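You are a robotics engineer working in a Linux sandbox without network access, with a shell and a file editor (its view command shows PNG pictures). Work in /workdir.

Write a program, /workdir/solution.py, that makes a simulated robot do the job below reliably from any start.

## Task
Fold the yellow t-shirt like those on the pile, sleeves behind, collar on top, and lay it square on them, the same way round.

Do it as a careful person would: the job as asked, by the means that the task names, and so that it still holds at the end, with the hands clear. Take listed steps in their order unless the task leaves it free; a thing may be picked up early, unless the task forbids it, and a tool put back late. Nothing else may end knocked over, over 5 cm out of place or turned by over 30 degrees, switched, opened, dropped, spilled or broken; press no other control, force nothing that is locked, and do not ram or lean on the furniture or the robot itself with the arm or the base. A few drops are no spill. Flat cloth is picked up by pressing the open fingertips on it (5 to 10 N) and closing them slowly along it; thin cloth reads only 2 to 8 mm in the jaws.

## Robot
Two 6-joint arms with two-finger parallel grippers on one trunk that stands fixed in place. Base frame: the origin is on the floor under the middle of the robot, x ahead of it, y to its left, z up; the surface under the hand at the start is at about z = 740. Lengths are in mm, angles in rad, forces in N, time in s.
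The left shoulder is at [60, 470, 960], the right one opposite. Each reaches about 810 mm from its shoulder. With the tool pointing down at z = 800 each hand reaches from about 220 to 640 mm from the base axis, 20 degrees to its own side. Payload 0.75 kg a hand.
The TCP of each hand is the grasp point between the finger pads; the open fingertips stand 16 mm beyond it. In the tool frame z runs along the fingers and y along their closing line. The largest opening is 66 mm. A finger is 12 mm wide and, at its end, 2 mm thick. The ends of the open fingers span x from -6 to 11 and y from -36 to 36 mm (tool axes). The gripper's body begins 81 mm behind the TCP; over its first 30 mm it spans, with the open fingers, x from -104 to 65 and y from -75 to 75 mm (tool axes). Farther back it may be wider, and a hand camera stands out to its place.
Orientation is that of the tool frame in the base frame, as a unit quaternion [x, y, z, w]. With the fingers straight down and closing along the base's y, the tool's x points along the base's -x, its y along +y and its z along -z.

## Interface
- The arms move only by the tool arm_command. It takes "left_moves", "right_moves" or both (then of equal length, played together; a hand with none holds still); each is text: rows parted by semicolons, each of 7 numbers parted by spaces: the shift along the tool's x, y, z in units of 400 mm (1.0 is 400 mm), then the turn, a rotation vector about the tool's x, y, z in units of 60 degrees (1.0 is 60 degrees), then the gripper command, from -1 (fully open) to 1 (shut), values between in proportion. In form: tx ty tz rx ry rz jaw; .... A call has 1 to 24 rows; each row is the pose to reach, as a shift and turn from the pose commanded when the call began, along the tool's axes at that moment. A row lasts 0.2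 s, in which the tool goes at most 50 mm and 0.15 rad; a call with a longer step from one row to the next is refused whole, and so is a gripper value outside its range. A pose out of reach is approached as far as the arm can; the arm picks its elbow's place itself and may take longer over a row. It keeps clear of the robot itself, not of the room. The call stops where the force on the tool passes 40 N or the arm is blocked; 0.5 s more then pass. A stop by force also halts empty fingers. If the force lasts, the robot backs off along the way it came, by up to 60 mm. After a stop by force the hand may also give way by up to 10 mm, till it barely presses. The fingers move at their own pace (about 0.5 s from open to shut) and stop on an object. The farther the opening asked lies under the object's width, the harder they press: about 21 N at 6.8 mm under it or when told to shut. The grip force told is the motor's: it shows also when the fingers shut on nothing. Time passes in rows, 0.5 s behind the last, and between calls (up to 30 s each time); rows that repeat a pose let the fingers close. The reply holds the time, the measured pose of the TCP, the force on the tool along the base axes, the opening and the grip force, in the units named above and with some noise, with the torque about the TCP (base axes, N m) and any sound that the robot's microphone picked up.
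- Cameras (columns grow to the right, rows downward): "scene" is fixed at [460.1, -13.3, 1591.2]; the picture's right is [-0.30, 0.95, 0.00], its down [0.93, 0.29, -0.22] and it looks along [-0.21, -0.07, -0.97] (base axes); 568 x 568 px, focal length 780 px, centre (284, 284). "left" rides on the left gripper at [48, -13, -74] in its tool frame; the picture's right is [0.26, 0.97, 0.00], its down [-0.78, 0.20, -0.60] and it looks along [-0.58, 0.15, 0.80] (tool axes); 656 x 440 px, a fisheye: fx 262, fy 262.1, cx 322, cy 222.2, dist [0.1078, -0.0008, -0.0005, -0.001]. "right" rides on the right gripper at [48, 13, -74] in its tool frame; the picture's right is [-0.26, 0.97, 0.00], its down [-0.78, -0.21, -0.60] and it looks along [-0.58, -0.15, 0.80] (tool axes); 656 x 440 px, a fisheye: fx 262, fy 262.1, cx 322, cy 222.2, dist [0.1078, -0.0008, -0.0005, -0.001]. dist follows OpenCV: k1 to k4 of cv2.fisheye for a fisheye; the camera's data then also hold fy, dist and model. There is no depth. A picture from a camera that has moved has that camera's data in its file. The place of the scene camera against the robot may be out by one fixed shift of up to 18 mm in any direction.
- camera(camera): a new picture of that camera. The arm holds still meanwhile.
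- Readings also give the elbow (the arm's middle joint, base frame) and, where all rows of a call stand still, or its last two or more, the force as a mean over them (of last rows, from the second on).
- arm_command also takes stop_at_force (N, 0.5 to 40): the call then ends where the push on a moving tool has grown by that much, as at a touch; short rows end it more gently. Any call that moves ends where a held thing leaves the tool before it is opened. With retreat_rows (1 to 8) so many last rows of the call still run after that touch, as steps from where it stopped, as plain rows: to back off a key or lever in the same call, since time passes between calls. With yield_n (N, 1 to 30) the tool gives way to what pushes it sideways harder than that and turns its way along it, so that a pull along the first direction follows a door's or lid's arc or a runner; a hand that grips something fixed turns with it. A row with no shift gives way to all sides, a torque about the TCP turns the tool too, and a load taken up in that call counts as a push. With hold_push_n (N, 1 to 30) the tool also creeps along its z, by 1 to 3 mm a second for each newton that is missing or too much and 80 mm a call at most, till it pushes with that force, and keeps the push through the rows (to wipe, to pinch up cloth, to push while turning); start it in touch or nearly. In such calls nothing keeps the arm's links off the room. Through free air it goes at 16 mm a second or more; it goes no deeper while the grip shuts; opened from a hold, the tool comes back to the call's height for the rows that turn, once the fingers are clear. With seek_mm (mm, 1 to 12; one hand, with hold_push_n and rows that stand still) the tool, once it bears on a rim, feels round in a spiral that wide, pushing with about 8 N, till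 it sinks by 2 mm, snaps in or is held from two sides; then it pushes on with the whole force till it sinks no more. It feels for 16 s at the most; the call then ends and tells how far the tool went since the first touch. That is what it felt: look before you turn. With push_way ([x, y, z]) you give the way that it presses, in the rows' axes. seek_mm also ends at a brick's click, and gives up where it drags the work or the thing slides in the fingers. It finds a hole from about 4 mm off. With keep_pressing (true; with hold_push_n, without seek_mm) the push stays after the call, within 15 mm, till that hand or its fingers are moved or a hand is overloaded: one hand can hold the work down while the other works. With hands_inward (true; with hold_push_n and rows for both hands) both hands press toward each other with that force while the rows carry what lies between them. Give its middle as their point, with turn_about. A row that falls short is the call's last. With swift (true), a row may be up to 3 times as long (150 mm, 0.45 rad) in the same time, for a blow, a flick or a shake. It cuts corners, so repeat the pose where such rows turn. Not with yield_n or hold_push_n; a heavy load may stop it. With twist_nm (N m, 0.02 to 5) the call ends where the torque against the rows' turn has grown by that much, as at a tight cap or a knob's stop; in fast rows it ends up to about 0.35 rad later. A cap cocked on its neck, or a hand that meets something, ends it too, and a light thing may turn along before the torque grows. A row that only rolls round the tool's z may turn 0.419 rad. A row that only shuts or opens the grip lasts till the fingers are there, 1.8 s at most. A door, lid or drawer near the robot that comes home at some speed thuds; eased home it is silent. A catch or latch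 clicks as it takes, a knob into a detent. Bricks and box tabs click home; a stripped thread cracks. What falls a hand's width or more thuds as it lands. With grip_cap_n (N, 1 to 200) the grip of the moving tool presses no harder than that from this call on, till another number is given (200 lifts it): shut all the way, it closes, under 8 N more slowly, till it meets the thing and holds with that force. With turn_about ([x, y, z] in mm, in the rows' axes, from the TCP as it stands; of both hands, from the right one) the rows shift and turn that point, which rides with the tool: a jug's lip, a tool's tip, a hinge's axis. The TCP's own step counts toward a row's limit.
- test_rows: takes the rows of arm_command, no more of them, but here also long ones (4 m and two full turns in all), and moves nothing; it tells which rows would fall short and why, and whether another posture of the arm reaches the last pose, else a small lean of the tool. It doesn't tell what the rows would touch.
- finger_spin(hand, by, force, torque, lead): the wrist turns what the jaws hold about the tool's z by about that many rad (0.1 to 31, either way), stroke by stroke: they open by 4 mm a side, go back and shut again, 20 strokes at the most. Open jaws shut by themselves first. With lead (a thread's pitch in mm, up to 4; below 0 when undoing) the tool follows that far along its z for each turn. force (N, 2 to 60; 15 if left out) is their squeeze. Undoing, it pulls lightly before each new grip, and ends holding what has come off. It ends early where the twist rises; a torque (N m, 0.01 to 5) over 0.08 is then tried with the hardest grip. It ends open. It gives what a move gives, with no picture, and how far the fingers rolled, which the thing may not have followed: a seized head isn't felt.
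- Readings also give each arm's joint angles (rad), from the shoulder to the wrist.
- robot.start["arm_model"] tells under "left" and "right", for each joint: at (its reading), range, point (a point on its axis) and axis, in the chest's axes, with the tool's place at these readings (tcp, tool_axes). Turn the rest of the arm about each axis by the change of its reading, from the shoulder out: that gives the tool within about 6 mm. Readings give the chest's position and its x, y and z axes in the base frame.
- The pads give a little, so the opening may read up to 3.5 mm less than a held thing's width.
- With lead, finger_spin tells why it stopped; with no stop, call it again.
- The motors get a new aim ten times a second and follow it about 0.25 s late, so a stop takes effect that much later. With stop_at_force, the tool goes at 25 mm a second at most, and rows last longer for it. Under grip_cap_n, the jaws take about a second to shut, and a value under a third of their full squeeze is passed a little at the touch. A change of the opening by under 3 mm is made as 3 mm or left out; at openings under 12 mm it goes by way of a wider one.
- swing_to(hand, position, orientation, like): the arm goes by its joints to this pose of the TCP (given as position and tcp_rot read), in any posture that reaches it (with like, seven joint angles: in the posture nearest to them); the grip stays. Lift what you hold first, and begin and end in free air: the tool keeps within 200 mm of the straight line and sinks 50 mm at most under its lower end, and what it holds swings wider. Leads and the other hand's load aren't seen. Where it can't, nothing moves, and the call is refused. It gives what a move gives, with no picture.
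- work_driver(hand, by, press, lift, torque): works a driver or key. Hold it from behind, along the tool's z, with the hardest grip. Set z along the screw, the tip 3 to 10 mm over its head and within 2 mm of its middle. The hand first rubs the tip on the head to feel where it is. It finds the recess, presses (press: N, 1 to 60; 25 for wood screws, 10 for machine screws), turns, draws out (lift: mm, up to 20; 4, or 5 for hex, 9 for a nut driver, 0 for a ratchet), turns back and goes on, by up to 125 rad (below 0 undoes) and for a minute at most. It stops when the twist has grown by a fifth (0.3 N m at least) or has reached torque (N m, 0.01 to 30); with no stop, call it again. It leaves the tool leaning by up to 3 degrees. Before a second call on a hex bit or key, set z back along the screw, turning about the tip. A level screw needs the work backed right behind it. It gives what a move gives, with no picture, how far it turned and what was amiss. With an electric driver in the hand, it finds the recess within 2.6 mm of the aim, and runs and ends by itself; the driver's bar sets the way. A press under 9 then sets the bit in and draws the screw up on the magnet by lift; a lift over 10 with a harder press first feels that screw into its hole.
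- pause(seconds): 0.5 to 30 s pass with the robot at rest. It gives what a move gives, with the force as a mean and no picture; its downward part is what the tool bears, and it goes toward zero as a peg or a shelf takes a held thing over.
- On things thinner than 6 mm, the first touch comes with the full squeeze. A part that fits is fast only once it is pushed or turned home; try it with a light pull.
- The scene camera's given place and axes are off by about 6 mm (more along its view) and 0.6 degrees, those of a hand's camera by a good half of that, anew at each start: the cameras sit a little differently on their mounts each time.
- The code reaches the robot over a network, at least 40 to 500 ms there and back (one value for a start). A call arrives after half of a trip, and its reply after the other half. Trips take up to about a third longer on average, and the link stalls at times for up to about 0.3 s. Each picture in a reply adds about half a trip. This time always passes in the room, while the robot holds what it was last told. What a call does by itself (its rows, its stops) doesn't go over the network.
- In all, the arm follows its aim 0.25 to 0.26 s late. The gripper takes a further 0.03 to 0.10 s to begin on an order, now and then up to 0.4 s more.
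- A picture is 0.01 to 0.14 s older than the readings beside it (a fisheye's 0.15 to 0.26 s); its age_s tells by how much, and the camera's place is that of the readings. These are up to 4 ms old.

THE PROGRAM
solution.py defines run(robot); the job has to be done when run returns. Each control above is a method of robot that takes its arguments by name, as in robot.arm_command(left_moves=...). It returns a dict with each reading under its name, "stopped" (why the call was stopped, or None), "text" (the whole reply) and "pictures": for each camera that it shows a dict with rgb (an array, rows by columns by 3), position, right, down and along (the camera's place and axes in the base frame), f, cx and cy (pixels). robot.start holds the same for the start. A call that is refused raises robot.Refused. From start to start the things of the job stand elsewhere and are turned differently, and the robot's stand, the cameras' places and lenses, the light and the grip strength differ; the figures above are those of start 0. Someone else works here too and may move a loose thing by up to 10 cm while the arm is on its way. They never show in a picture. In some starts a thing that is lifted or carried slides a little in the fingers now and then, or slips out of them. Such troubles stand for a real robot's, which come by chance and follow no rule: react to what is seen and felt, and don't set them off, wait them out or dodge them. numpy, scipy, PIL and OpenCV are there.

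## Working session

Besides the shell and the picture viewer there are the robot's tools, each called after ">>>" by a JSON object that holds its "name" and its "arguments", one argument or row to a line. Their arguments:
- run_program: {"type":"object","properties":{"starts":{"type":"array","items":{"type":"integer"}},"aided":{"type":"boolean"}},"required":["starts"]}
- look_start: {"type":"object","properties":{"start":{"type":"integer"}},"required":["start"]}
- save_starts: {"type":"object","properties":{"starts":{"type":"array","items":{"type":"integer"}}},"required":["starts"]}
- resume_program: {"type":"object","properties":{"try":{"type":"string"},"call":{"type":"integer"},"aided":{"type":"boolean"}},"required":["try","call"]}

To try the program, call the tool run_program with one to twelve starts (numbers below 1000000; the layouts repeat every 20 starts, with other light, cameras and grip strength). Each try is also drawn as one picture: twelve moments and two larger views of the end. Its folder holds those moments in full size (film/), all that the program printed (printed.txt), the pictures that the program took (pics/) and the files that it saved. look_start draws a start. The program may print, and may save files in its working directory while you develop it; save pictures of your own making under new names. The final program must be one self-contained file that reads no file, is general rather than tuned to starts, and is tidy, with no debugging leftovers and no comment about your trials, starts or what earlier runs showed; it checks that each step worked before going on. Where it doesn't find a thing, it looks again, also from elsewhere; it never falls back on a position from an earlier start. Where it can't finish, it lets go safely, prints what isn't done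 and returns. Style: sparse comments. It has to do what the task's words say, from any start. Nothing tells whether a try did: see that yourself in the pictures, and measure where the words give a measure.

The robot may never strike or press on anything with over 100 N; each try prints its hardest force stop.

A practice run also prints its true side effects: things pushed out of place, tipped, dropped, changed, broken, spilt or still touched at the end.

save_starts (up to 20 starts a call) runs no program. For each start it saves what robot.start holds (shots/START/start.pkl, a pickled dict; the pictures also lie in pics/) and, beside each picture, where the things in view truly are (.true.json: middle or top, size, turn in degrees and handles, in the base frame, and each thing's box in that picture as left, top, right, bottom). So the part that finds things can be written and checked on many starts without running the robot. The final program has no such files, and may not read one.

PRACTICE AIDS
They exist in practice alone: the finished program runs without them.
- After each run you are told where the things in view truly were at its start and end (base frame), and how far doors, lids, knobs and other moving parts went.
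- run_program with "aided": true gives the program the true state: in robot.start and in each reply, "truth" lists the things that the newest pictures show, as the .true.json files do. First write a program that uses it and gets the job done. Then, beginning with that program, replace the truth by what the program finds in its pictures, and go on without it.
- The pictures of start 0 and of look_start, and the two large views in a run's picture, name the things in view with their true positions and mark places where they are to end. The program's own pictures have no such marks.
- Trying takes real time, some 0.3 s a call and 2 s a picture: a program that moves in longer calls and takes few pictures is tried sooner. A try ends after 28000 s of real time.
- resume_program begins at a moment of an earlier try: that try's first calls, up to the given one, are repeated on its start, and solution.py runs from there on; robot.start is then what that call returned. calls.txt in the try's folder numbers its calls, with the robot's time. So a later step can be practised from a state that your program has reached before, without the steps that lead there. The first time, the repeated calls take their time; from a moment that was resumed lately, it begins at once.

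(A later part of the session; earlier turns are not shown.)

```bash
cd /workdir && for s in 80 83 85 87 91; do echo "== $s"; grep -E "look|lie |trail (left|right)|TROUBLE|flat\?|ring|edge|laid" runs/057_start$s/log.txt | grep -v edges | sed -E 's/\| l .*//' | cut -c1-150 | awk '{printf "%s;", $0} /look/{printf "\n"}' | cut -c1-420; echo; done
```

```text
== 80
[33.5 69s] look 0 open area 27 ;
   ring share 0.00;   lie [270.  -1. 137. 572.  61.] misfit 2.137 shows False up True;[57.0 270s] look 1 trail area 94 ;
   trail left 335 {'left': array([459.6831498, 108.9756118]), 'right': array([459.6831498, 108.9756118])} False;[81.5 431s] look 2 trail area 91 ;
   trail left 393 {'left': array([380.78217979,  65.67416291]), 'right': array([380.78217979,  65.67416291])} True;[101.2 580s] laid 555 room [340.0, 380.0] ;[108.6 608s] look 3 open area 107 ;
   ring share 0.47;   lie [319.  49.  98. 614.  77.] misfit 0.045 shows True up True;[140.2 839s] laid 402 room [465.0, 445.0] ;[148.1 869s] look 4 open area 112 ;
   ring [418.  -7.] -86 share 1.00 collar [134.  -4.] 0.049;   edge 0.015;   edge 0.015;   flat? -88 ring -86 across -138 174 sleeves -141 267 hem [-215. -143.  -86.] top [199. 214. 205.];   lie [333.  93. 151. 488. 168.] misfit 0.177 shows True up True;[171.2 986s] look 5 trail area 103 ;
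   trail left 390 {'left': array([363.37636168,  72.32663105]), 'right': array([363.37636168,  72.32663105])} True;[190.5 1115s] laid 553 room [340.0, 380.0] ;[198.7 1142s] look 6 open area 84 ;
   ring share 0.00;   lie [126.  -9.  93. 651.  79.] misfit 0.173 shows False up True;[220.9 1267s] look 7 trail area 114 ;
   trail left 434 {'left': array([416.80954767,  15.56771273]), 'right': array([416.80954767,  15.56771273])} True;[239.1 1384s] laid 567 room [340.0, 380.0] ;[246.5 1412s] look 8 open area 117 ;
   ring share 0.00;   lie [ 40.  68.  97. 621.  75.] misfit 0.036 shows False up False;[269.1 1627s] look 9 trail area 105 ;
   trail left 411 {'left': array([377.45559462,  48.98139782]), 'right': array([377.45559462,  48.98139782])} True;[288.4 1827s] laid 569 room [340.0, 380.0] ;[295.9 1861s] look 10 open area 104 ;
   ring share 0.55;   lie [ 42.  40.  99. 619.  95.] misfit 0.048 shows True up True;[320.1 2058s] look 11 trail area 80 ;
   trail right 411 {'left': array([472.83967316,  57.20965957]), 'right': array([472.83967316,  57.20965957])} True;[339.8 2240s] laid 549 room [340.0, 380.0] ;[346.5 2272s] look 12 open area 117 ;
   ring share 0.58;   lie [318.  65.  98. 627.  54.] misfit 0.069 shows True up True;[378.2 2490s] laid 402 room [465.0, 445.0] ;[386.0 2521s] look 13 open area 151 ;
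   ring [427. -17.] -90 share 1.00 collar [134.  -6.] 0.050;   edge 0.032;   edge 0.032;   flat? -93 ring -90 across -153 169 sleeves -150 273 hem [-220. -240. -254.] top [204. 218. 206.];[468.1 3044s] look 14 half area 91 ;
   ring [402. 189.] -49 share 1.00 collar [138.   0.] 0.051;   edge 0.017;TROUBLE the shirt is not halved evenly;[479.6 3058s] look 15 open area 92 ;
   ring [404. 190.] -48 share 1.00 collar [138.  -4.] 0.051;   edge 0.023;   flat? -53 ring -48 across -165 217 sleeves -183 225 hem [ 18.  -4. -13.] top [268. 260. 238.];TROUBLE late;

== 83
[45.8 89s] look 1 open area 30 ;
   ring share 0.00;   lie [270.  -1. 123. 579. 148.] misfit 1.901 shows False up True;[70.4 262s] look 2 trail area 69 ;
   trail left 335 {'left': array([345.66001688, 131.40621285]), 'right': array([345.66001688, 131.40621285])} False;[95.5 448s] look 3 trail area 95 ;
   trail left 409 {'left': array([319.17687734,  61.69262597]), 'right': array([319.17687734,  61.69262597])} True;[114.8 592s] laid 563 room [340.0, 380.0] ;[122.4 613s] look 4 open area 106 ;
   ring share 0.00;   lie [242.  34. 100. 644.  80.] misfit 0.066 shows False up True;[154.3 811s] laid 402 room [465.0, 445.0] ;[161.4 831s] look 5 open area 155 ;
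   ring share 0.00;   lie [ 94. 151. -88. 277.  65.] misfit 0.043 shows False up False;[183.8 942s] look 6 trail area 97 ;
   trail left 364 {'left': array([392.46302181,  93.63370811]), 'right': array([392.46302181,  93.63370811])} True;[203.8 1080s] laid 557 room [340.0, 380.0] ;[211.2 1113s] look 7 open area 88 ;
   ring share 0.00;   lie [129. -15.  97. 639. 103.] misfit 0.123 shows False up True;[233.3 1222s] look 8 trail area 75 ;
   trail left 244 {'left': array([420.0899777 , 210.38756441]), 'right': None} True;[259.9 1416s] look 9 trail area 66 ;
   trail left 156 {'left': array([357.37960152, 325.72701462]), 'right': None} True;[291.6 1654s] look 10 trail area 91 ;
   trail left 414 {'left': array([401.27093056,  39.78103174]), 'right': array([401.27093056,  39.78103174])} True;[311.0 1793s] laid 569 room [340.0, 380.0] ;[318.2 1821s] look 11 open area 94 ;
   ring share 0.00;   lie [ 44.  -0. 103. 628. 105.] misfit 0.093 shows False up False;[341.2 1959s] look 12 trail area 103 ;
   trail left 400 {'left': array([429.03637737,  48.97737052]), 'right': array([429.03637737,  48.97737052])} True;[360.5 2132s] laid 562 room [340.0, 380.0] ;[367.7 2162s] look 13 open area 110 ;
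   ring share 0.00;   lie [320.  58. 105. 632.  95.] misfit 0.076 shows True up True;[398.9 2395s] laid 402 room [465.0, 445.0] ;[405.8 2427s] look 14 open area 147 ;
   ring [414.  12.] -83 share 1.00 collar [138.  -5.] 0.048;   edge 0.033;   edge 0.033;   flat? -86 ring -83 across -143 179 sleeves -144 274 hem [-228. -208. -222.] top [215. 239. 216.];[476.8 2902s] look 15 half area 82 ;
   ring [403. 192.] -47 share 1.00 collar [138.   3.] 0.044;   edge 0.012;[513.8 2966s] look 19 half area 82 ;
   ring [403. 193.] -47 share 1.00 collar [138.   2.] 0.044;   edge 0.012;[536.6 3078s] laid [[276.0, -161.0, 805.0], [400.0, -283.0, 805.0]] ;   ring [ 403. -156.] -41 share 1.00 collar [125. -15.] 0.026;   edge 0.015;   packet: thick 22 ring [-26.   3.] 5 collar [100.  -1.] box [-118. -109.] [129. 107.];   ring [ 387. -300.] -7 share 1.00 collar [154. -11.] 0.029;   edge 0.014;   packet: thick 19 ring [-25.   3.] 3

== 85
[41.4 80s] look 0 open area 26 ;
   ring share 0.00;   lie [270.  -1. 137. 539.  79.] misfit 2.271 shows False up True;[66.6 288s] look 1 trail area 56 ;
   trail left 223 {'left': array([414.53778123, 230.70075264]), 'right': None} False;[95.5 500s] look 2 trail area 90 ;
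   trail left 435 {'left': array([281.52536443,  51.17223722]), 'right': array([281.52536443,  51.17223722])} True;[115.6 654s] laid 574 room [340.0, 380.0] ;[124.2 683s] look 3 open area 111 ;
   ring share 0.00;   lie [318.  47.  98. 620.  79.] misfit 0.064 shows False up False;[145.9 804s] look 4 trail area 93 ;
   trail right 428 {'left': array([476.88859753,  86.02033999]), 'right': array([476.88859753,  86.02033999])} True;[167.2 981s] laid 566 room [340.0, 380.0] ;[175.3 1012s] look 5 open area 109 ;
   ring share 0.57;   lie [317.  53.  95. 620.  50.] misfit 0.044 shows True up True;[208.7 1242s] laid 402 room [465.0, 445.0] ;[217.4 1291s] look 6 open area 144 ;
   ring [422. -15.] -90 share 1.00 collar [136.  -3.] 0.054;   edge 0.055;   edge 0.055;   lie [ 85. 139. -91. 273.  70.] misfit 0.066 shows True up True;[241.7 1436s] look 7 trail area 84 ;
   trail left 340 {'left': array([457.14923459, 102.94707099]), 'right': array([457.14923459, 102.94707099])} True;[263.9 1607s] laid 534 room [340.0, 380.0] ;[271.8 1638s] look 8 open area 81 ;
   ring share 0.60;   lie [ 51.   3.  99. 629.  88.] misfit 0.203 shows True up True;[298.4 1833s] look 9 trail area 75 ;
   trail left 482 {'left': array([319.04290538,  -7.53697054]), 'right': array([319.04290538,  -7.53697054])} True;[317.4 1968s] laid 579 room [340.0, 380.0] ;[326.4 2004s] look 10 open area 118 ;
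   ring [488. 118.] -31 share 1.00 collar [158.  20.] 0.014;   edge 0.022;   lie [ 41.  64.  99. 624.  81.] misfit 0.078 shows True up True;[351.9 2207s] look 11 trail area 91 ;
   trail right 419 {'left': array([456.48364237,  39.63442956]), 'right': array([456.48364237,  39.63442956])} True;[373.8 2394s] laid 556 room [340.0, 380.0] ;[382.2 2434s] look 12 open area 113 ;
   ring [514. -34.] -131 share 0.98 collar [134.  -7.] 0.049;   edge 0.025;   flat? -130 ring -131 across -187 114 sleeves -277 228 hem [-176.  -84.   23.] top [209. 218. 197.];   lie [319.  61. 100. 624.  49.] misfit 0.076 shows True up True;[416.7 2676s] laid 402 room [465.0, 445.0] ;[429.9 2742s] look 13 open area 156 ;
   ring [434.  -8.] -92 share 1.00 collar [136.   1.] 0.052;   edge 0.023;   edge 0.023;   flat? -92 ring -92 across -171 165 sleeves -171 268 hem [-227. -231. -246.] top [214. 223. 207.];[525.4 3275s] look 14 half area 90 ;
   ring [408. 203.] -48 share 1.00 collar [136.  -9.] 0.054;   edge 0.019;TROUBLE the shirt is not halved evenly;[539.1 3293s] look 15 open area 90 ;
   ring [409. 203.] -47 share 1.00 collar [136. -10.] 0.053;   edge 0.019;   flat? -54 ring -47 across -166 218 sleeves -199 225 hem [ 20.  -3. -13.] top [257. 257. 234.];TROUBLE late;

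== 87
[52.2 86s] look 0 open area 27 ;
   ring share 0.00;   lie [270.  -1. 142. 523.  70.] misfit 2.162 shows False up True;[80.3 299s] look 1 trail area 80 ;
   trail left 353 {'left': array([414.90688581,  99.67716508]), 'right': array([414.90688581,  99.67716508])} False;[109.7 528s] look 2 trail area 78 ;
   trail left 371 {'left': array([470.34837025,  78.67535507]), 'right': array([470.34837025,  78.67535507])} True;[133.6 700s] laid 522 room [340.0, 380.0] ;[142.7 733s] look 3 open area 93 ;
   ring share 0.72;   lie [308.  -8. 100. 637.  34.] misfit 0.099 shows True up True;[178.3 964s] laid 402 room [465.0, 445.0] ;[187.7 993s] look 4 open area 146 ;
   ring share 0.57;   lie [ 84. 148. -87. 278.  69.] misfit 0.068 shows True up True;[225.7 1215s] laid 402 room [465.0, 445.0] ;[235.7 1252s] look 5 open area 146 ;
   ring share 0.72;   lie [ 89. 144. -87. 274.  62.] misfit 0.054 shows True up True;[262.2 1394s] look 6 trail area 74 ;
   trail left 362 {'left': array([363.37744401, 103.1977435 ]), 'right': array([363.37744401, 103.1977435 ])} True;[286.8 1577s] laid 546 room [340.0, 380.0] ;[297.6 1616s] look 7 open area 82 ;
   ring share 0.00;   lie [128. -12.  98. 640.  94.] misfit 0.189 shows False up True;[324.7 1773s] look 8 trail area 90 ;
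   trail left 453 {'left': array([440.98572034,  -8.00082101]), 'right': array([440.98572034,  -8.00082101])} True;[345.4 1905s] laid 551 room [340.0, 380.0] ;[355.2 1944s] look 9 open area 103 ;
   ring share 0.00;   lie [ 45.  44.  99. 618.  66.] misfit 0.052 shows False up False;[382.5 2118s] look 10 trail area 95 ;
   trail left 460 {'left': array([351.52904782,   3.87582904]), 'right': array([351.52904782,   3.87582904])} True;[403.3 2280s] laid 559 room [340.0, 380.0] ;[413.1 2322s] look 11 open area 113 ;
   ring share 0.52;TROUBLE late;

== 91
[65.2 97s] look 1 open area 28 ;
   ring share 0.00;   lie [ 90.   1. 118. 529. 183.] misfit 2.135 shows False up False;[93.1 286s] look 2 trail area 73 ;
   trail left 347 {'left': array([388.04216025, 113.35172654]), 'right': array([388.04216025, 113.35172654])} False;[123.0 506s] look 3 trail area 84 ;
   trail left 352 {'left': array([354.88484037, 109.98207471]), 'right': array([354.88484037, 109.98207471])} True;[147.5 723s] laid 555 room [340.0, 380.0] ;[157.1 756s] look 4 open area 58 ;
   ring share 0.00;   lie [ 91.  -1. 116. 692.  98.] misfit 0.615 shows False up True;[184.5 937s] look 5 trail area 95 ;
   trail left 417 {'left': array([402.83518573,  32.16262403]), 'right': array([402.83518573,  32.16262403])} False;[206.6 1107s] laid 551 room [340.0, 380.0] ;[216.2 1150s] look 6 open area 107 ;
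   ring share 0.62;   lie [318.  52. 100. 624. 101.] misfit 0.079 shows True up True;[250.9 1360s] laid 402 room [465.0, 445.0] ;[259.6 1391s] look 7 open area 135 ;
   ring [434. -22.] -89 share 0.92 collar [125. -18.] 0.045;   edge 0.022;   edge 0.022;   flat? -90 ring -89 across -130 146 sleeves -145 251 hem [-239. -245. -236.] top [199. 205. 187.];   lie [ 88. 113. -88. 292.  64.] misfit 0.086 shows True up True;[285.7 1587s] look 8 trail area 94 ;
   trail left 340 {'left': array([411.89752847, 111.9884627 ]), 'right': array([411.89752847, 111.9884627 ])} True;[310.9 1794s] laid 561 room [340.0, 380.0] ;[319.9 1830s] look 9 open area 80 ;
   ring share 0.00;   lie [ 51.   7.  95. 643. 101.] misfit 0.212 shows False up False;[346.4 2003s] look 10 trail area 86 ;
   trail left 443 {'left': array([375.26619087,  15.21182607]), 'right': array([375.26619087,  15.21182607])} True;TROUBLE stopped in row 1 (right hand): the held thing left the tool; the commanded pose is now the measured one;[384.6 2303s] look 11 open area 23 ;
   ring share 0.00;   lie [270.  -1. 153. 542. 181.] misfit 2.820 shows False up True;[411.4 2492s] look 12 trail area 86 ;
   trail left 335 {'left': array([443.1969767 , 112.57890322]), 'right': array([443.1969767 , 112.57890322])} False;[439.6 2676s] look 13 trail area 74 ;
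   trail left 420 {'left': array([395.71403329,  42.99887827]), 'right': array([395.71403329,  42.99887827])} True;[461.6 2820s] laid 560 room [340.0, 380.0] ;[470.5 2847s] look 14 open area 111 ;
   ring share 0.00;TROUBLE late;
```

```bash
cd /workdir && python recs.py 057 80,83,85,87,91 open 8 0.5 2>&1 | tail -3
```

```text
39
```

View /workdir/v/m.png

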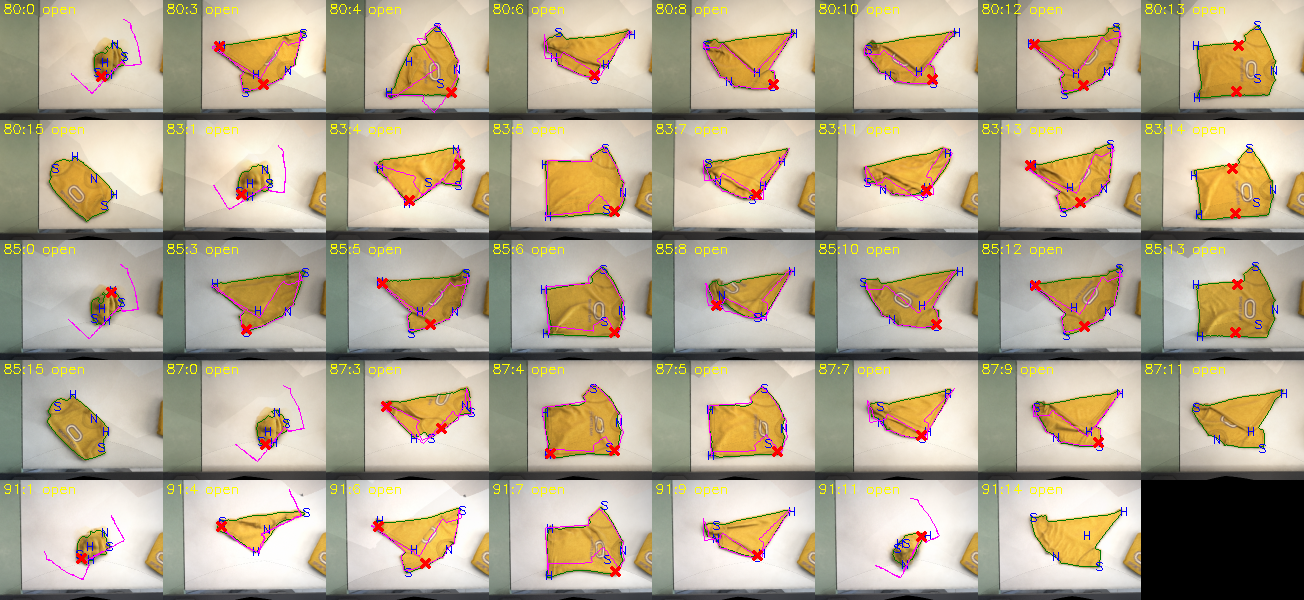

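```bash
cd /workdir && cat src/a_base.py src/b_cam.py
```

```text
"""Open a crumpled t-shirt, fold it and lay it on the pile."""
import cv2
import numpy as np
from scipy import ndimage, optimize
from scipy.spatial.transform import Rotation as Rot

HANDS = ('left', 'right')
SIDE = {'left': 1.0, 'right': -1.0}
OTHER = {'left': 'right', 'right': 'left'}
OPEN, SHUT = -1.0, 1.0
TABLE = 740.0
TIP = 16.0
UP = np.array([0.0, 0.0, 1.0])


def vec(*a):
    return np.array(a, float)


def norm(v):
    return np.linalg.norm(v, axis=-1)


def unit(v):
    return np.asarray(v, float) / (norm(v) + 1e-12)


def polar(degrees):
    return np.stack([np.cos(np.radians(degrees)), np.sin(np.radians(degrees))], -1)


def frame(degrees):
    return np.array([polar(degrees), polar(degrees + 90)])


def bearing(v):
    return np.degrees(np.arctan2(v[1], v[0]))


def wrap(degrees, period=360.0):
    return (degrees + period / 2) % period - period / 2


def at(xy, z):
    return vec(xy[0], xy[1], z)


def over(value, limit):
    return np.maximum(value - limit, 0.0)


class Pose:
    """A place on the table and a bearing, or an array of them."""

    def __init__(self, middle, angle):
        self.middle, self.angle = middle, angle

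    def place(self, ahead, aside):
        return self.middle + np.asarray(ahead)[..., None] * polar(self.angle) + np.asarray(aside)[..., None] * polar(self.angle + 90)

    def own(self, pts):
        return (pts - self.middle) @ frame(self.angle).T


# ---------------------------------------------------------------- the arms' geometry

def aim(yaw=0.0, tilt=0.0, spin=0.0):
    """Fingers down, leaned by tilt toward the bearing yaw, then spun about themselves (degrees)."""
    return Rot.from_euler('ZYZ', [yaw, 180.0 - tilt, -spin], degrees=True)


def shoulder(h):
    return vec(60.0, 470.0 * SIDE[h], 960.0)


def heading(h, p):
    return bearing(np.asarray(p)[:2] - shoulder(h)[:2])


def arm_angles(w):
    """Angles of upper arm and forearm from the vertical, for a wrist at w from the shoulder."""
    d = norm(w)
    upper = np.arctan2(norm(w[..., :2]), w[..., 2]) - np.arccos(np.clip((d * d + 3575.0) / (611.8 * d), -1, 1))
    return upper, upper + np.arccos(np.clip((d * d - 183575.0) / 183540.0, -1, 1))


def reaches(h, p, z, dare=0.0):
    """Whether the arm gets its TCP to p with the fingers along z (one direction or many), its wrist bent down."""
    w = p - 200.0 * z - shoulder(h)
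    upper, fore = arm_angles(w)
    out = (w[..., :2] * z[..., :2]).sum(-1) / norm(w[..., :2])
    along, below = out * np.sin(fore) + z[..., 2] * np.cos(fore), out * np.cos(fore) - z[..., 2] * np.sin(fore)
    return (norm(w) > 130.0) & (norm(w) < 590.0 + 5 * dare) & (upper < 1.38 + 0.03 * dare) & (along > -0.5) & (below > 0.24 - 0.06 * dare)


def leaned(h, p, r, dare=0.0):
    """The reachable pose nearest (p, r): the fingers lean as little as will do, then the hand draws in."""
    out = at(polar(heading(h, p)), 0.0)
    turns = Rot.from_rotvec(np.radians(sorted(np.arange(-50.0, 130.0, 0.5), key=abs))[:, None] * np.cross(out, UP))
    fingers = turns.apply(r.as_matrix()[:, 2])
    for back in np.arange(0.0, 400.0, 2.0):
        ok = reaches(h, p - back * out, fingers, dare)
        if ok.any():
            return p - back * out, turns[int(np.argmax(ok))] * r
    return p, r


def jacobian(h, p, r):
    """Shift of the TCP and turn of the tool (6 x 6) for a radian of each joint."""
    z, s = r.as_matrix()[:, 2], shoulder(h)
    wrist = p - 200.0 * z
    upper, fore = arm_angles(wrist - s)
    out = at(polar(heading(h, wrist)), 0.0)
    elbow = s + 305.9 * (np.sin(upper) * out + np.cos(upper) * UP)
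    side, forearm = np.cross(UP, out), np.sin(fore) * out + np.cos(fore) * UP
    axes = np.array([UP, side, side, forearm, unit(np.cross(forearm, z)), z])
    return np.hstack([np.cross(axes, p - np.array([s, s, elbow, wrist, wrist, wrist])), axes]).T


# ---------------------------------------------------------------- cameras

class View:
    """A hand camera's picture with its pose; pixels to rays and back."""

    def __init__(self, pic, hand, tool):
        self.rgb, self.hand = np.ascontiguousarray(pic['rgb']), hand
        self.read_at = np.array(pic['position'], float)
        self.read_axes = Rot.from_matrix(np.array([pic['right'], pic['down'], pic['along']], float).T).as_matrix()
        self.at, self.axes = self.read_at, self.read_axes
        self.f, self.c, self.dist = vec(pic['f'], pic['fy']), vec(pic['cx'], pic['cy']), pic['dist']
        self.tcp, self.jacobian = tool[0], jacobian(hand, *tool)
        self.cloth = yellow(self.rgb)
        self.clear = clear_of_fingers(self)
        red = cv2.GaussianBlur(self.rgb[..., 0], (0, 0), 1.0)
        dark = ndimage.binary_opening((red < 0.3 * np.percentile(red[self.clear], 85)) & ~self.cloth, iterations=2)
        self.shown = np.uint8(self.clear & ~ndimage.binary_dilation(dark, iterations=3))

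    def correct(self, error):
        """error: six joint offsets, then the camera's turn and shift on its mount."""
        shift, turn = np.split(self.jacobian @ error[:6], 2)
        self.at = self.read_at + shift + np.cross(turn, self.read_at - self.tcp) + self.read_axes @ error[9:]
        self.axes = cv2.Rodrigues(turn + self.read_axes @ error[6:9])[0] @ self.read_axes
        return self

    def _bend(self, t):
        return t * np.polyval([*self.dist[::-1], 1.0], t * t)

    def pixel(self, pts):
        v = (np.asarray(pts, float) - self.at) @ self.axes
        r = norm(v[..., :2])[..., None] + 1e-9
        return v[..., :2] / r * self._bend(np.minimum(np.arctan2(r, v[..., 2:]), 1.6)) * self.f + self.c

    def own_ray(self, px):
        u = (np.asarray(px, float) - self.c) / self.f
        r, grid = norm(u)[..., None] + 1e-9, np.linspace(0, 1.6, 400)
        t = np.interp(r, self._bend(grid), grid)
        return np.concatenate([u / r * np.sin(t), np.cos(t)], -1)

    def on_level(self, px, z):
        d = self.own_ray(px) @ self.axes.T
        return (self.at + d * (z - self.at[2]) / np.minimum(d[..., 2:], -1e-3))[..., :2]


def yellow(rgb):
    """Cloth pixels: far less blue than red and green."""
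    c = cv2.GaussianBlur(rgb, (0, 0), 0.7).astype(np.float32)
    return (c[..., 2] < 0.62 * c[..., 1] - 3) & (c[..., 0] > 0.97 * c[..., 1]) & (c[..., 0] > 30)


def clear_of_fingers(view):
    """The part of the picture that the shut fingers and the lens's rim leave free."""
    rows, cols = np.indices(view.rgb.shape[:2])
    across = (cols - view.c[0]) * SIDE[view.hand]
    highest = np.where(across < 0, 150 - 0.2 * across, 150 + 0.5 * across)
    lowest = np.where(across < 0, 185 - 0.4 * across, 175 + 0.75 * across)
    red = cv2.GaussianBlur(view.rgb[..., 0], (0, 0), 1.0)
    dark = (red < 0.33 * np.percentile(red[:150, 150:-150], 85)) & (rows > highest) & ~view.cloth
    hidden = np.maximum.accumulate(ndimage.binary_opening(dark, iterations=2) | (rows > lowest), 0)
    return ~ndimage.binary_dilation(hidden, iterations=5) & (np.hypot(cols - view.c[0], rows - view.c[1]) < 312)


def sample(img, px):
    return ndimage.map_coordinates(img, np.moveaxis(px[..., ::-1], -1, 0), order=1, mode='nearest')


def table_edges(view):
    """Pixels on the near, far, left and right edge of the table top, by side (0 to 3)."""
    free = view.clear & ~ndimage.binary_dilation(view.cloth, iterations=6)
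    lg = np.log(cv2.GaussianBlur(view.rgb.astype(np.float32), (0, 0), 1.1) + 10.0)
    spot = view.on_level(np.dstack(np.indices(free.shape)[::-1])[::4, ::4], TABLE)
    middle = free[::4, ::4] & (np.abs(spot[..., 0] - 500) < 250) & (np.abs(spot[..., 1]) < 400)
    if middle.sum() < 30:
        return {}
    grey = lg @ np.float32([0.75, 0.25, 0.0])
    gx, gy = cv2.Sobel(grey, -1, 1, 0) / 8, cv2.Sobel(grey, -1, 0, 1) / 8
    r, c = np.nonzero((cv2.Canny(np.int16(gx * 4000), np.int16(gy * 4000), 60, 100, L2gradient=True) > 0) & free)
    px, d = np.stack([c, r], 1).astype(float), np.stack([gx[r, c], gy[r, c]], 1)
    d /= norm(d)[:, None]
    a, b, e = (sample(np.exp(grey), px + (k + 0.7) * d) - sample(np.exp(grey), px + (k - 0.7) * d) for k in (-1, 0, 1))
    px += d * np.clip((a - e) / np.minimum(2 * (a - 2 * b + e), -1e-6), -1.5, 1.5)[:, None]
    tone = np.stack([sample(lg[..., k], px + 4 * d) for k in range(3)], 1) - np.median(lg[::4, ::4][middle], 0)
    keep = (tone.mean(1) > -0.7) & (np.abs(tone[:, 0] - tone[:, 1]) < 0.06) & (np.abs(tone[:, 0] - tone[:, 2]) < 0.13)
    px, d = px[keep], d[keep]
    p = view.on_level(px, TABLE)
    run = view.on_level(px + d[:, ::-1] * (1, -1), TABLE) - p
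    run /= norm(run)[:, None] + 1e-9
    inward = view.on_level(px + d, TABLE) - p
    inward -= run * (inward * run).sum(1, keepdims=True)
    found = {}
    for side, (lo, hi) in enumerate([(110, 330), (700, 1100), (280, 850), (-950, -400)]):
        axis, sign = side // 2, (1, -1, -1, 1)[side]
        ok = ((inward[:, axis] * sign > 0) & (np.abs(run[:, axis]) < 0.35) & (p[:, axis] > lo) & (p[:, axis] < hi)
              & (np.abs(p[:, 1 - axis] - (520, 0)[1 - axis]) < (450, 900)[1 - axis]))
        if ok.sum() < 35:
            continue
        rays = view.own_ray(px[ok]) @ view.axes.T
        i, j = np.random.default_rng(0).integers(len(rays), size=(2, 300))
        n = np.cross(rays[i], rays[j])
        n /= norm(n)[:, None] + 1e-9
        hits = (np.abs(n @ rays.T) < 0.004) & ((np.abs(n[:, 1 - axis]) < 0.15) & (i != j))[:, None]
        best = hits[np.argmax(hits.sum(1))]
        if best.sum() >= 35:
            found[side] = px[ok][best]
    return found


def calibrate(views):
    """Fit both arms' errors so that the table's edges are the same straight lines in all views.

    Returns the errors by hand and the places of the near, far, left and right edge.
    """
    lines = []
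    for v in views:
        for side, px in table_edges(v).items():
            px = px[np.argsort(px[:, np.argmax(px.std(0))])]
            rays = v.own_ray(px)
            n = np.linalg.svd(rays, full_matrices=False)[2][2]
            rays = rays[[len(px) // 8, -len(px) // 8]]
            lines.append((v, side, rays - np.outer(rays @ n, n), np.median(v.on_level(px, TABLE)[:, side // 2]), px))
    edges = [np.median([l[3] for l in lines if l[1] == side] or [usual]) for side, usual in enumerate((250, 800, 400, -500))]
    spread = np.tile(np.r_[np.radians([0.7, 0.7, 0.7, 2.0, 2.0, 2.5]), np.full(3, np.radians(0.25)), np.full(3, 2.5)], 2)

    def misses(x):
        error = dict(zip(HANDS, np.split(x[4:] * spread, 2)))
        for v in views:
            v.correct(error[v.hand])
        axes = [at(polar(x[0]), 0.0), at(polar(x[0] + 90), 0.0)]
        return np.array([rays @ v.axes.T @ unit(np.cross(axes[side // 2] * (edges[side] + 10 * x[side]) + TABLE * UP - v.at, axes[1 - side // 2]))
                         for v, side, rays, *_ in lines if side > 0]).ravel()

    def cost(x, scale):
        m = misses(x) / scale
        return np.r_[np.sign(m) * np.sqrt(np.log1p(m * m)) * 1.5, x[4:], x[0] / 3, x[1:4] / 20]

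    x = np.zeros(28)
    for scale in (0.03, 0.008, 0.003, 0.0018):
        x = optimize.least_squares(cost, x, args=(scale,), max_nfev=15).x
    miss = np.abs(misses(x))
    near = [np.median(v.on_level(px, TABLE)[:, 0]) for v, side, _, _, px in lines if side == 0]
    edges = vec(np.median(near or [edges[0]]), *(edges[1:] + 10 * x[1:4]))
    return dict(zip(HANDS, np.split(x[4:] * spread, 2))), edges, miss
```

```bash
cd /workdir && cat src/d_map.py src/e_shape.py; cat build.py; sed -n 80,120p dev.py
```

```text
# ---------------------------------------------------------------- the table from above

CELL = 3.0
CORNER = vec(120.0, -780.0)
GRID = CORNER + CELL * np.dstack(np.indices((285, 520)))
RING = 24.5


def disc(radius):
    n = int(radius / CELL)
    return (norm(np.dstack(np.indices((2 * n + 1,) * 2)) - n) <= n + 0.3).astype(np.uint8)


def morph(mask, operation, radius):
    return cv2.morphologyEx(mask.astype(np.uint8), operation, disc(radius)) > 0


def blobs(mask, least=2000.0):
    labels, _ = ndimage.label(mask, np.ones((3, 3)))
    areas = np.bincount(labels[mask], minlength=1) * CELL ** 2
    return [labels == k for k in np.argsort(-areas) if areas[k] > least]


def one_from_above(view, z, hidden=None):
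    """What a view shows of the level z: the places that it covers, cloth, and the white stripe of the print's ring.

    hidden: the corners of a thing to leave out.
    """
    shown = view.shown.copy()
    if hidden is not None:
        cv2.fillConvexPoly(shown, cv2.convexHull(np.int32(view.pixel(hidden))), 0)
    px = np.float32(view.pixel(np.dstack([GRID, np.full(GRID.shape[:2], z)])))
    plain, shown, blue = (cv2.remap(np.float32(m), px, None, cv2.INTER_LINEAR) for m in (view.cloth, shown, view.rgb[..., 2]))
    plain, shown = plain > 0.5, shown > 0.5
    blue = np.where(shown, blue, 255) + 10
    thin = (blue > 1.7 * cv2.morphologyEx(blue, cv2.MORPH_OPEN, disc(13.0))) & shown & ~plain & morph(plain, cv2.MORPH_DILATE, 18.0)
    stripe = np.any([plain & False] + blobs(thin, 350.0), 0)
    return shown, ndimage.binary_fill_holes(morph(plain | morph(stripe, cv2.MORPH_DILATE, 7.0), cv2.MORPH_CLOSE, 9.0)), stripe


def from_above(views, z, hidden=None):
    """Where on the level z there is cloth in every view that shows the place, and where it bears the stripe."""
    shown, cloth, stripe = np.moveaxis([one_from_above(v, z, hidden) for v in views], 1, 0)
    mask = morph(ndimage.binary_fill_holes((shown & cloth).any(0) & ~(shown & ~cloth).any(0)), cv2.MORPH_OPEN, 3.0)
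    return mask, mask & (2 * stripe.sum(0) >= np.maximum(shown.sum(0), 1))


def off_ring(ahead, aside):
    return np.hypot(over(np.abs(aside), RING), ahead) - RING


def find_ring(printed, toward):
    """The pose of the print's ring, with the bearing nearest toward, and the share of the ring that shows in place."""
    pts = GRID[printed]
    if len(pts) < 80:
        return None, 0.0

    def misses(x):
        return off_ring(*Pose(x[:2], x[2]).own(pts).T)

    fits = [optimize.least_squares(misses, vec(*pts.mean(0), toward + turn), loss='soft_l1', f_scale=3.0) for turn in (-60, 0, 60)]
    x = min(fits, key=lambda fit: fit.cost).x
    ring, out = Pose(x[:2], toward + wrap(x[2] - toward, 180.0)), polar(np.arange(5.0, 360.0, 10.0))
    line = RING * np.vstack([out + np.sign(out) * (0, 1), [(v, u) for v in (-1, 1) for u in np.linspace(-1, 1, 12)]])
    return ring, (norm(ring.own(pts)[:, None] - line).min(0) < 4.5).mean()


def rectangle(mask):
    """Middle, bearing of the long side, length and width of the least rectangle round a mask."""
    middle, (a, b), angle = cv2.minAreaRect(np.float32(GRID[mask]))
    return vec(*middle), angle + 90.0 * (a < b), max(a, b), min(a, b)


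def extent(mask, p, angle, half=9.0):
    """How far a mask reaches back and forth from p along a bearing."""
    pts = (GRID[mask] - p) @ frame(angle).T
    run = pts[np.abs(pts[:, 1]) < half, 0]
    return (run.min() - CELL / 2, run.max() + CELL / 2) if len(run) else (0.0, 0.0)


def inside(mask, tip, by):
    """A point a little way into the cloth from a tip of it."""
    pts = GRID[mask]
    return tip + by * unit(pts[norm(pts - tip) < 40].mean(0) - tip)


def shading(views, ring, z):
    """How much lighter or darker the plain cloth is than close by, as a function of places (ahead, aside) about the ring."""
    corner = vec(-80.0, -140.0)
    spots = ring.place(*np.moveaxis(corner + 2.0 * np.dstack(np.indices((140, 141))), -1, 0))
    total, weights = 0.0, 1e-9
    for v in views:
        px = np.float32(v.pixel(np.dstack([spots, np.full(spots.shape[:2], z)])))
        grey, cloth = (cv2.remap(np.float32(m), px, None, cv2.INTER_LINEAR) for m in (np.log(v.rgb[..., :2].mean(2) + 5), v.shown & v.cloth))
        cloth = cv2.erode(np.float32(cloth > 0.99), np.ones((3, 3)))
        weight = cloth * (500 / norm(v.at - at(spots[90, 70], z))) ** 6
        total += weight * (grey - cv2.GaussianBlur(grey * cloth, (0, 0), 9) / (cv2.GaussianBlur(cloth, (0, 0), 9) + 1e-6))
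        weights += weight
    shade = ndimage.gaussian_filter(np.clip(total / weights, -0.05, 0.05), 1.0)
    return lambda pts: sample(shade, (pts - corner)[..., ::-1] / 2)


def find_collar(shade):
    """The middle of the collar's top, from the darker U of its ribbing beyond the ring, and the U's contrast."""
    ahead, aside, turn, width = (a.reshape(-1, 1) for a in np.meshgrid(np.arange(66.0, 100, 2), np.arange(-26.0, 27, 2), np.arange(-21.0, 22, 3), (0.85, 1.0)))
    apex, u = Pose(np.stack([ahead, aside], -1), turn), np.linspace(-52.0, 52.0, 21)

    def along_band(out):
        slope = 0.032 * u
        return shade(apex.place(0.016 * u * u - out / np.hypot(1, slope), u * width + out * slope / np.hypot(1, slope))).mean(1)

    contrast = 0.7 * along_band(12.0) + 0.3 * along_band(-13.0) - (along_band(3.0) + along_band(-3.0)) / 2 - 2e-5 * (turn[:, 0] - aside[:, 0] / 2) ** 2
    best = np.argmax(contrast)
    return apex.place(60.0, 0.0)[best, 0], contrast[best]


def sleeve_on_front(shade):
    """Whether the edge of a sleeve runs from the right shoulder down toward the ring."""
    ahead, slope, u = np.meshgrid(np.arange(40.0, 112, 2), np.arange(0.2, 0.95, 0.1), np.arange(-32.0, 33, 4), indexing='ij')
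    lines = shade(np.stack([ahead + slope * u, -85 - u], -1)).mean(2)
    log(f'   edge {np.abs(lines[5:] - lines[:-5]).max():.3f}')  #dev
    return np.abs(lines[5:] - lines[:-5]).max() > 0.045


# ---------------------------------------------------------------- the shirt's shape

# Half of the outline in the shirt's own axes: across from the middle, up from the hem.
HALF = np.array([(0, 0), (171, 0), (171, 265), (204, 259), (265, 331), (201, 381), (154, 412), (70, 448), (54, 464), (25, 456), (0, 454)], float)
MIDDLE, PRINT = vec(0.0, 230.0), vec(0.0, 318.0)


def along(polygon, step):
    """Evenly spaced points round a closed polygon."""
    ring = np.vstack([polygon, polygon[:1]])
    run = np.r_[0.0, np.cumsum(norm(np.diff(ring, axis=0)))]
    return np.stack([np.interp(np.arange(0.0, run[-1], step), run, ring[:, k]) for k in (0, 1)], 1)


class Field:
    """Signed distance from a mask's rim, negative inside."""

    def __init__(self, mask, corner, cell):
        out, inside = ndimage.distance_transform_edt(~mask), ndimage.distance_transform_edt(mask)
        self.d = ndimage.gaussian_filter(np.where(mask, 0.5 - inside, out - 0.5) * cell, 0.7)
        self.corner, self.cell = corner, cell

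    def __call__(self, pts):
        cells = (pts.reshape(-1, 2) - self.corner).T / self.cell
        return ndimage.map_coordinates(self.d, cells, order=1, mode='nearest').reshape(pts.shape[:-1])


POLYGON = np.vstack([HALF, HALF[-2:0:-1] * (-1, 1)])
OUTLINE = along(POLYGON, 12.0)
SHIRT = Field(cv2.fillPoly(np.zeros((700, 700), np.uint8), [np.int32((POLYGON[:, ::-1] + (470, 700)) * 4)], 1, shift=3) > 0, vec(-700, -470), 2.0)


def rim(mask, step=10.0):
    contour = max(cv2.findContours(mask.astype(np.uint8), cv2.RETR_EXTERNAL, cv2.CHAIN_APPROX_NONE)[0], key=len)
    return along(CORNER + CELL * contour[:, 0, ::-1], step)


class Lie:
    """The shirt lying flat but for one straight fold.

    The fold runs at the angle slant in the shirt's own axes, offset from its middle. On the table it runs
    through origin at the bearing angle, with all the cloth to its left.
    """

    def __init__(self, slant, offset, angle, *origin):
        self.numbers = vec(slant, offset, angle, *origin)
        self.own, self.axes, self.offset, self.origin = frame(slant), frame(angle), offset, vec(*origin)

    def depth(self, own):
        """How far own points lie from the fold; negative on the flap."""
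        return (own - MIDDLE) @ self.own[1] + self.offset

    def place(self, own, spread=False):
        """Where own points lie on the table; with spread, where they would with the flap opened out."""
        depth = self.depth(own)
        return self.origin + np.stack([(own - MIDDLE) @ self.own[0], depth if spread else np.abs(depth)], -1) @ self.axes

    def layers(self, pts):
        """The own points that lie at these table points: of the main part, and of the flap."""
        u, w = np.moveaxis((pts - self.origin) @ self.axes.T, -1, 0)
        return np.array([MIDDLE + np.stack([u, side * w - self.offset], -1) @ self.own for side in (1, -1)])

    def distance(self, pts):
        return np.maximum(SHIRT(self.layers(pts)).min(0), (self.origin - pts) @ self.axes[1])

    def off_print(self, pts):
        return np.abs(off_ring(*(self.layers(pts) - PRINT).T[::-1])).min(-1)


def fit_lie(mask, printed):
    """The lie that best explains a mask and the print on it, and the share of the area that it leaves unexplained."""
    field, edge, stripe = Field(mask, CORNER, CELL), rim(mask), GRID[printed][::8]
    strip = np.dstack(np.meshgrid(np.arange(-340.0, 341, 12), np.arange(6.0, 580, 12))).reshape(-1, 2)
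    if not LIES:
        for slant in np.arange(0.0, 360.0, 6.0):
            for offset in np.arange(0.0, 12 - ((POLYGON - MIDDLE) @ polar(slant + 90)).min(), 12.0):
                shift = strip[Lie(slant, offset, 0, 0, 0).distance(strip) < 0, 0].mean()
                lie = Lie(slant, offset, 0, -shift, 0)
                LIES.append((slant, offset, shift, lie.distance(strip) < 0, lie.place(PRINT)))
    shapes, prints = (np.float32([lie[k] for lie in LIES]) for k in (3, 4))
    hull = cv2.approxPolyDP(cv2.convexHull(np.float32(edge)), 12.0, True)[:, 0].astype(float)
    sides, centre, guesses = np.roll(hull, -1, 0) - hull, GRID[mask].mean(0), []
    for k in np.argsort(-norm(sides))[:3]:
        axes = frame(bearing(sides[k]))
        origin = centre + (np.percentile((edge - centre) @ axes[1], 4)) * axes[1]
        wrong = np.abs(shapes - np.float32(field(origin + strip @ axes) < 0)).sum(1)
        if len(stripe):
            wrong += over(norm(origin + prints @ axes - stripe.mean(0)), 35)
        guesses += [(wrong[i], vec(*LIES[i][:2], bearing(sides[k]), *(origin - LIES[i][2] * axes[0]))) for i in np.argsort(wrong)[:25]]
    starts = []
    for _, x in sorted(guesses, key=lambda g: g[0]):
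        if len(starts) < 8 and all(abs(wrap(x[0] - s[0])) > 13 or abs(wrap(x[2] - s[2])) > 13 or abs(x[1] - s[1]) > 40 for s in starts):
            starts.append(x)

    def misses(x):
        lie = Lie(*x)
        return np.r_[lie.distance(edge), np.maximum(field(lie.place(OUTLINE)), 0.0), lie.off_print(stripe)]

    fits = [Lie(*optimize.least_squares(misses, x, loss='soft_l1', f_scale=5.0, x_scale=(1, 4, 1, 4, 4), max_nfev=25).x) for x in starts]
    wrong = [((lie.distance(GRID[::2, ::2]) < 0) != mask[::2, ::2]).sum() / mask[::2, ::2].sum() for lie in fits]
    best = np.argmin([share + over(lie.off_print(stripe), 15).sum() / (500 * len(stripe) + 1) for share, lie in zip(wrong, fits)])
    return fits[best], wrong[best]


def locate(lie, field, own, radius=190.0):
    """Where a point of the shirt lies, by the outline near it."""
    side = 1.0 if lie.depth(own) >= 0 else -1.0
    spot, pts = lie.place(own), lie.place(OUTLINE)
    near = (norm(OUTLINE - own) < radius) & (lie.depth(OUTLINE) * side > 10) & (lie.distance(pts) > -4)
    if near.sum() < 6:
        return spot
    arms, weight = pts[near] - spot, 1.2 - norm(OUTLINE[near] - own) / radius

    def misses(x):
        return np.r_[field(spot + x[:2] + arms @ frame(x[2])) * weight, x * (0.08, 0.08, 0.3)]

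    return spot + optimize.least_squares(misses, np.zeros(3), loss='soft_l1', f_scale=3.0, max_nfev=25).x[:2]


def shoulders_bearing(mask, guess):
    """The bearing of the shirt's collar by the outline of its shoulders; guess is the pose of its middle."""
    field, (aside, ahead) = Field(mask, CORNER, CELL), (OUTLINE[(OUTLINE[:, 1] > 380) & (np.abs(OUTLINE[:, 0]) < 145)] - MIDDLE).T
    return optimize.least_squares(lambda x: field(Pose(x[:2], x[2]).place(ahead, aside)), vec(*guess.middle, guess.angle),
                                  loss='soft_l1', f_scale=3.0, x_scale=(3, 3, 1)).x[2]


LIES = []
import sys,glob,re
# build.py final | build.py dev [exp file]
parts=[open(f).read() for f in sorted(glob.glob('/workdir/src/[a-z]_*.py'))]
s=''.join(parts)
if sys.argv[1]=='final':
    s=''.join(l for l in s.splitlines(True) if not l.rstrip().endswith('#dev'))
else:
    s+=open('/workdir/dev.py').read()
    for f in sys.argv[2:]: s+=open(f).read()
open('/workdir/solution.py','w').write(s)
print(len(s.splitlines()),'lines')
    return g.now['clock'] > LATE


def stop_if_late(g, more=0):
    if g.now['clock'] > LATE + more:
        raise Trouble('late')


def say_pile(g):
    T = sorted(SEEN.get('pile', []), key=lambda t: -t['centre'][2])
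    if T:
        top = Pose(vec(*T[0]['centre'][:2]), wrap(T[0]['yaw'] + 90))
        log('      true pile', top.middle, round(top.angle), 'lower', top.own(vec(*T[-1]['centre'][:2])).round(), round(wrap(T[-1]['yaw'] - T[0]['yaw'])))
        for t in SEEN.get('shirt', []):
            log('      on pile: corners', top.own(np.array(t['corners'])[:, :2]).round().astype(int).tolist(), 'own', top.own(np.array(t['own_corners'])[:, :2]).round().astype(int).tolist(), 'neck', top.own(vec(*t['neck'][:2])).round(), 'top', t['top_z']) if g.loaded else None
    SEEN.clear()


SEEN = {}


def view(self, h):
    reply = self.robot.camera(camera=h)
    for key, name in (('pile', 'folded yellow t-shirt'), ('shirt', 'yellow t-shirt')):
        found = [t for t in reply.get('truth', []) if t['name'] == name]
        if found:
            SEEN[key] = found
    return View(reply['pictures'][h], h, self.read(h)).correct(self.error[h])


Arms.view = view
```

```bash
cd /workdir && grep -h -oE "share [01]\.[0-9]+ collar \[[^]]*\] [0-9.]+" runs/05[4-7]_*/log.txt | sed -E 's/.*collar \[ *([0-9]+)\. +(-?[0-9]+)\. *\] ([0-9.]+)/\1 \3/' | awk '$2>0.02{print $1}' | sort -n | uniq -c | tr '\n' ';'; echo; grep -h "packet: " runs/05[5-7]_*/log.txt | cut -c1-120
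```

```text
      2 125;      1 128;      9 130;     17 132;      1 133;     55 134;     52 136;     55 138;      7 140;      1 142;      2 144;      1 146;      1 153;      1 154;      1 156;      1 158;
   packet: ring [-19.  -3.] 2 collar [116.  -8.] box [-113. -107.] [137. 107.]
   packet: ring [-16.  -0.] 1 collar [118.   1.] box [-122. -108.] [131. 110.]
   packet: ring [-16.  -7.] -1 collar [118.  -7.] box [-122. -112.] [126. 108.]
   packet: ring [-19.  -0.] 3 collar [113.  -2.] box [-122. -103.] [129.  99.]
   packet: ring [-19.   8.] -5 collar [112. -13.] box [-117. -104.] [139. 102.]
   packet: ring [-28.   1.] 2 collar [105.   9.] box [-115. -108.] [122. 112.]
   packet: ring [-30.  -0.] 3 collar [102.  10.] box [-118. -108.] [120. 108.]
   packet: ring [-31.  -3.] 5 collar [106.  -6.] box [-130. -101.] [107. 101.]
   packet: ring [-23.   6.] 1 collar [109. -10.] box [-123.  -93.] [113. 102.]
   packet: ring [-28.  -2.] 2 collar [106.   4.] box [-117. -109.] [127. 106.]
   packet: ring [-28.  -6.] -1 collar [106.  -3.] box [-121. -107.] [126. 107.]
   packet: ring [-26.  -2.] -2 collar [109.   3.] box [-115. -110.] [128. 108.]
   packet: ring [-37.  -3.] -3 collar [96.  2.] box [-138. -107.] [117. 106.]
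   packet: ring [-31.  -6.] 0 collar [105.  -7.] box [-117. -106.] [119. 104.]
   packet: ring [-32.  -2.] -2 collar [104.  -9.] box [-119. -103.] [118. 102.]
   packet: thick 33 ring [-24.  -8.] -6 collar [106. -14.] box [-116. -114.] [135. 101.]
   packet: thick 30 ring [-28.  -7.] -0 collar [107. -19.] box [-121. -109.] [129.  95.]
   packet: thick 30 ring [-26.  -4.] 2 collar [108. -12.] box [-119. -103.] [129. 102.]
   packet: thick 23 ring [-37.   2.] -0 collar [99.  3.] box [-119. -103.] [120. 110.]
   packet: thick 17 ring [-37.  -4.] -0 collar [99. -0.] box [-131. -107.] [119. 105.]
   packet: thick 26 ring [-24. -20.] -7 collar [111. -37.] box [-133.  -99.] [134. 123.]
   packet: thick 25 ring [-36.   1.] 4 collar [100.   7.] box [-130. -104.] [121. 112.]
   packet: thick 23 ring [-30.  -2.] 0 collar [104.  -7.] box [-120. -104.] [126. 106.]
   packet: thick 23 ring [-22.  -5.] 3 collar [112.  -5.] box [-125. -103.] [126. 109.]
   packet: thick 24 ring [-12.  -7.] 1 collar [121. -21.] box [-122. -105.] [125. 106.]
   packet: thick 24 ring [-21.  -4.] 1 collar [113.  -6.] box [-115. -105.] [124. 104.]
   packet: thick 23 ring [-24.  -4.] -0 collar [110.  -7.] box [-118. -104.] [121. 104.]
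   packet: thick 24 ring [-20.  -8.] -3 collar [111. -15.] box [-115. -105.] [127. 106.]
   packet: thick 22 ring [-23.  -5.] -5 collar [111. -19.] box [-117. -108.] [120. 109.]
   packet: thick 27 ring [-34.  -3.] 1 collar [ 99. -14.] box [-124. -104.] [115. 110.]
   packet: thick 24 ring [-30.  -3.] -2 collar [104. -15.] box [-122. -104.] [123. 103.]
   packet: thick 25 ring [-28. -12.] -0 collar [106.  -1.] box [-140. -105.] [121. 100.]
   packet: thick 22 ring [-26.   3.] 5 collar [100.  -1.] box [-118. -109.] [129. 107.]
   packet: thick 19 ring [-25.   3.] 3 collar [129.  -0.] box [-117. -105.] [128. 104.]
   packet: thick 27 ring [-28.  -2.] -4 collar [104.  -2.] box [-117. -107.] [129. 102.]
   packet: thick 21 ring [-26.   1.] -6 collar [107. -12.] box [-116. -103.] [137. 102.]
   packet: thick 21 ring [-28. -11.] -2 collar [106. -12.] box [-123. -115.] [122. 103.]
   packet: thick 18 ring [-23.  -4.] -4 collar [110. -13.] box [-117. -106.] [131. 107.]
   packet: thick 25 ring [-32.   3.] 3 collar [102.   7.] box [-129. -108.] [129. 101.]
   packet: thick 21 ring [-25.   2.] 2 collar [107.   3.] box [-125. -110.] [128. 105.]
   packet: thick 21 ring [-24.  -5.] 1 collar [110.  -4.] box [-122. -108.] [121. 109.]
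   packet: thick 19 ring [-26.  -7.] 1 collar [107.  -9.] box [-121. -108.] [122. 109.]
```

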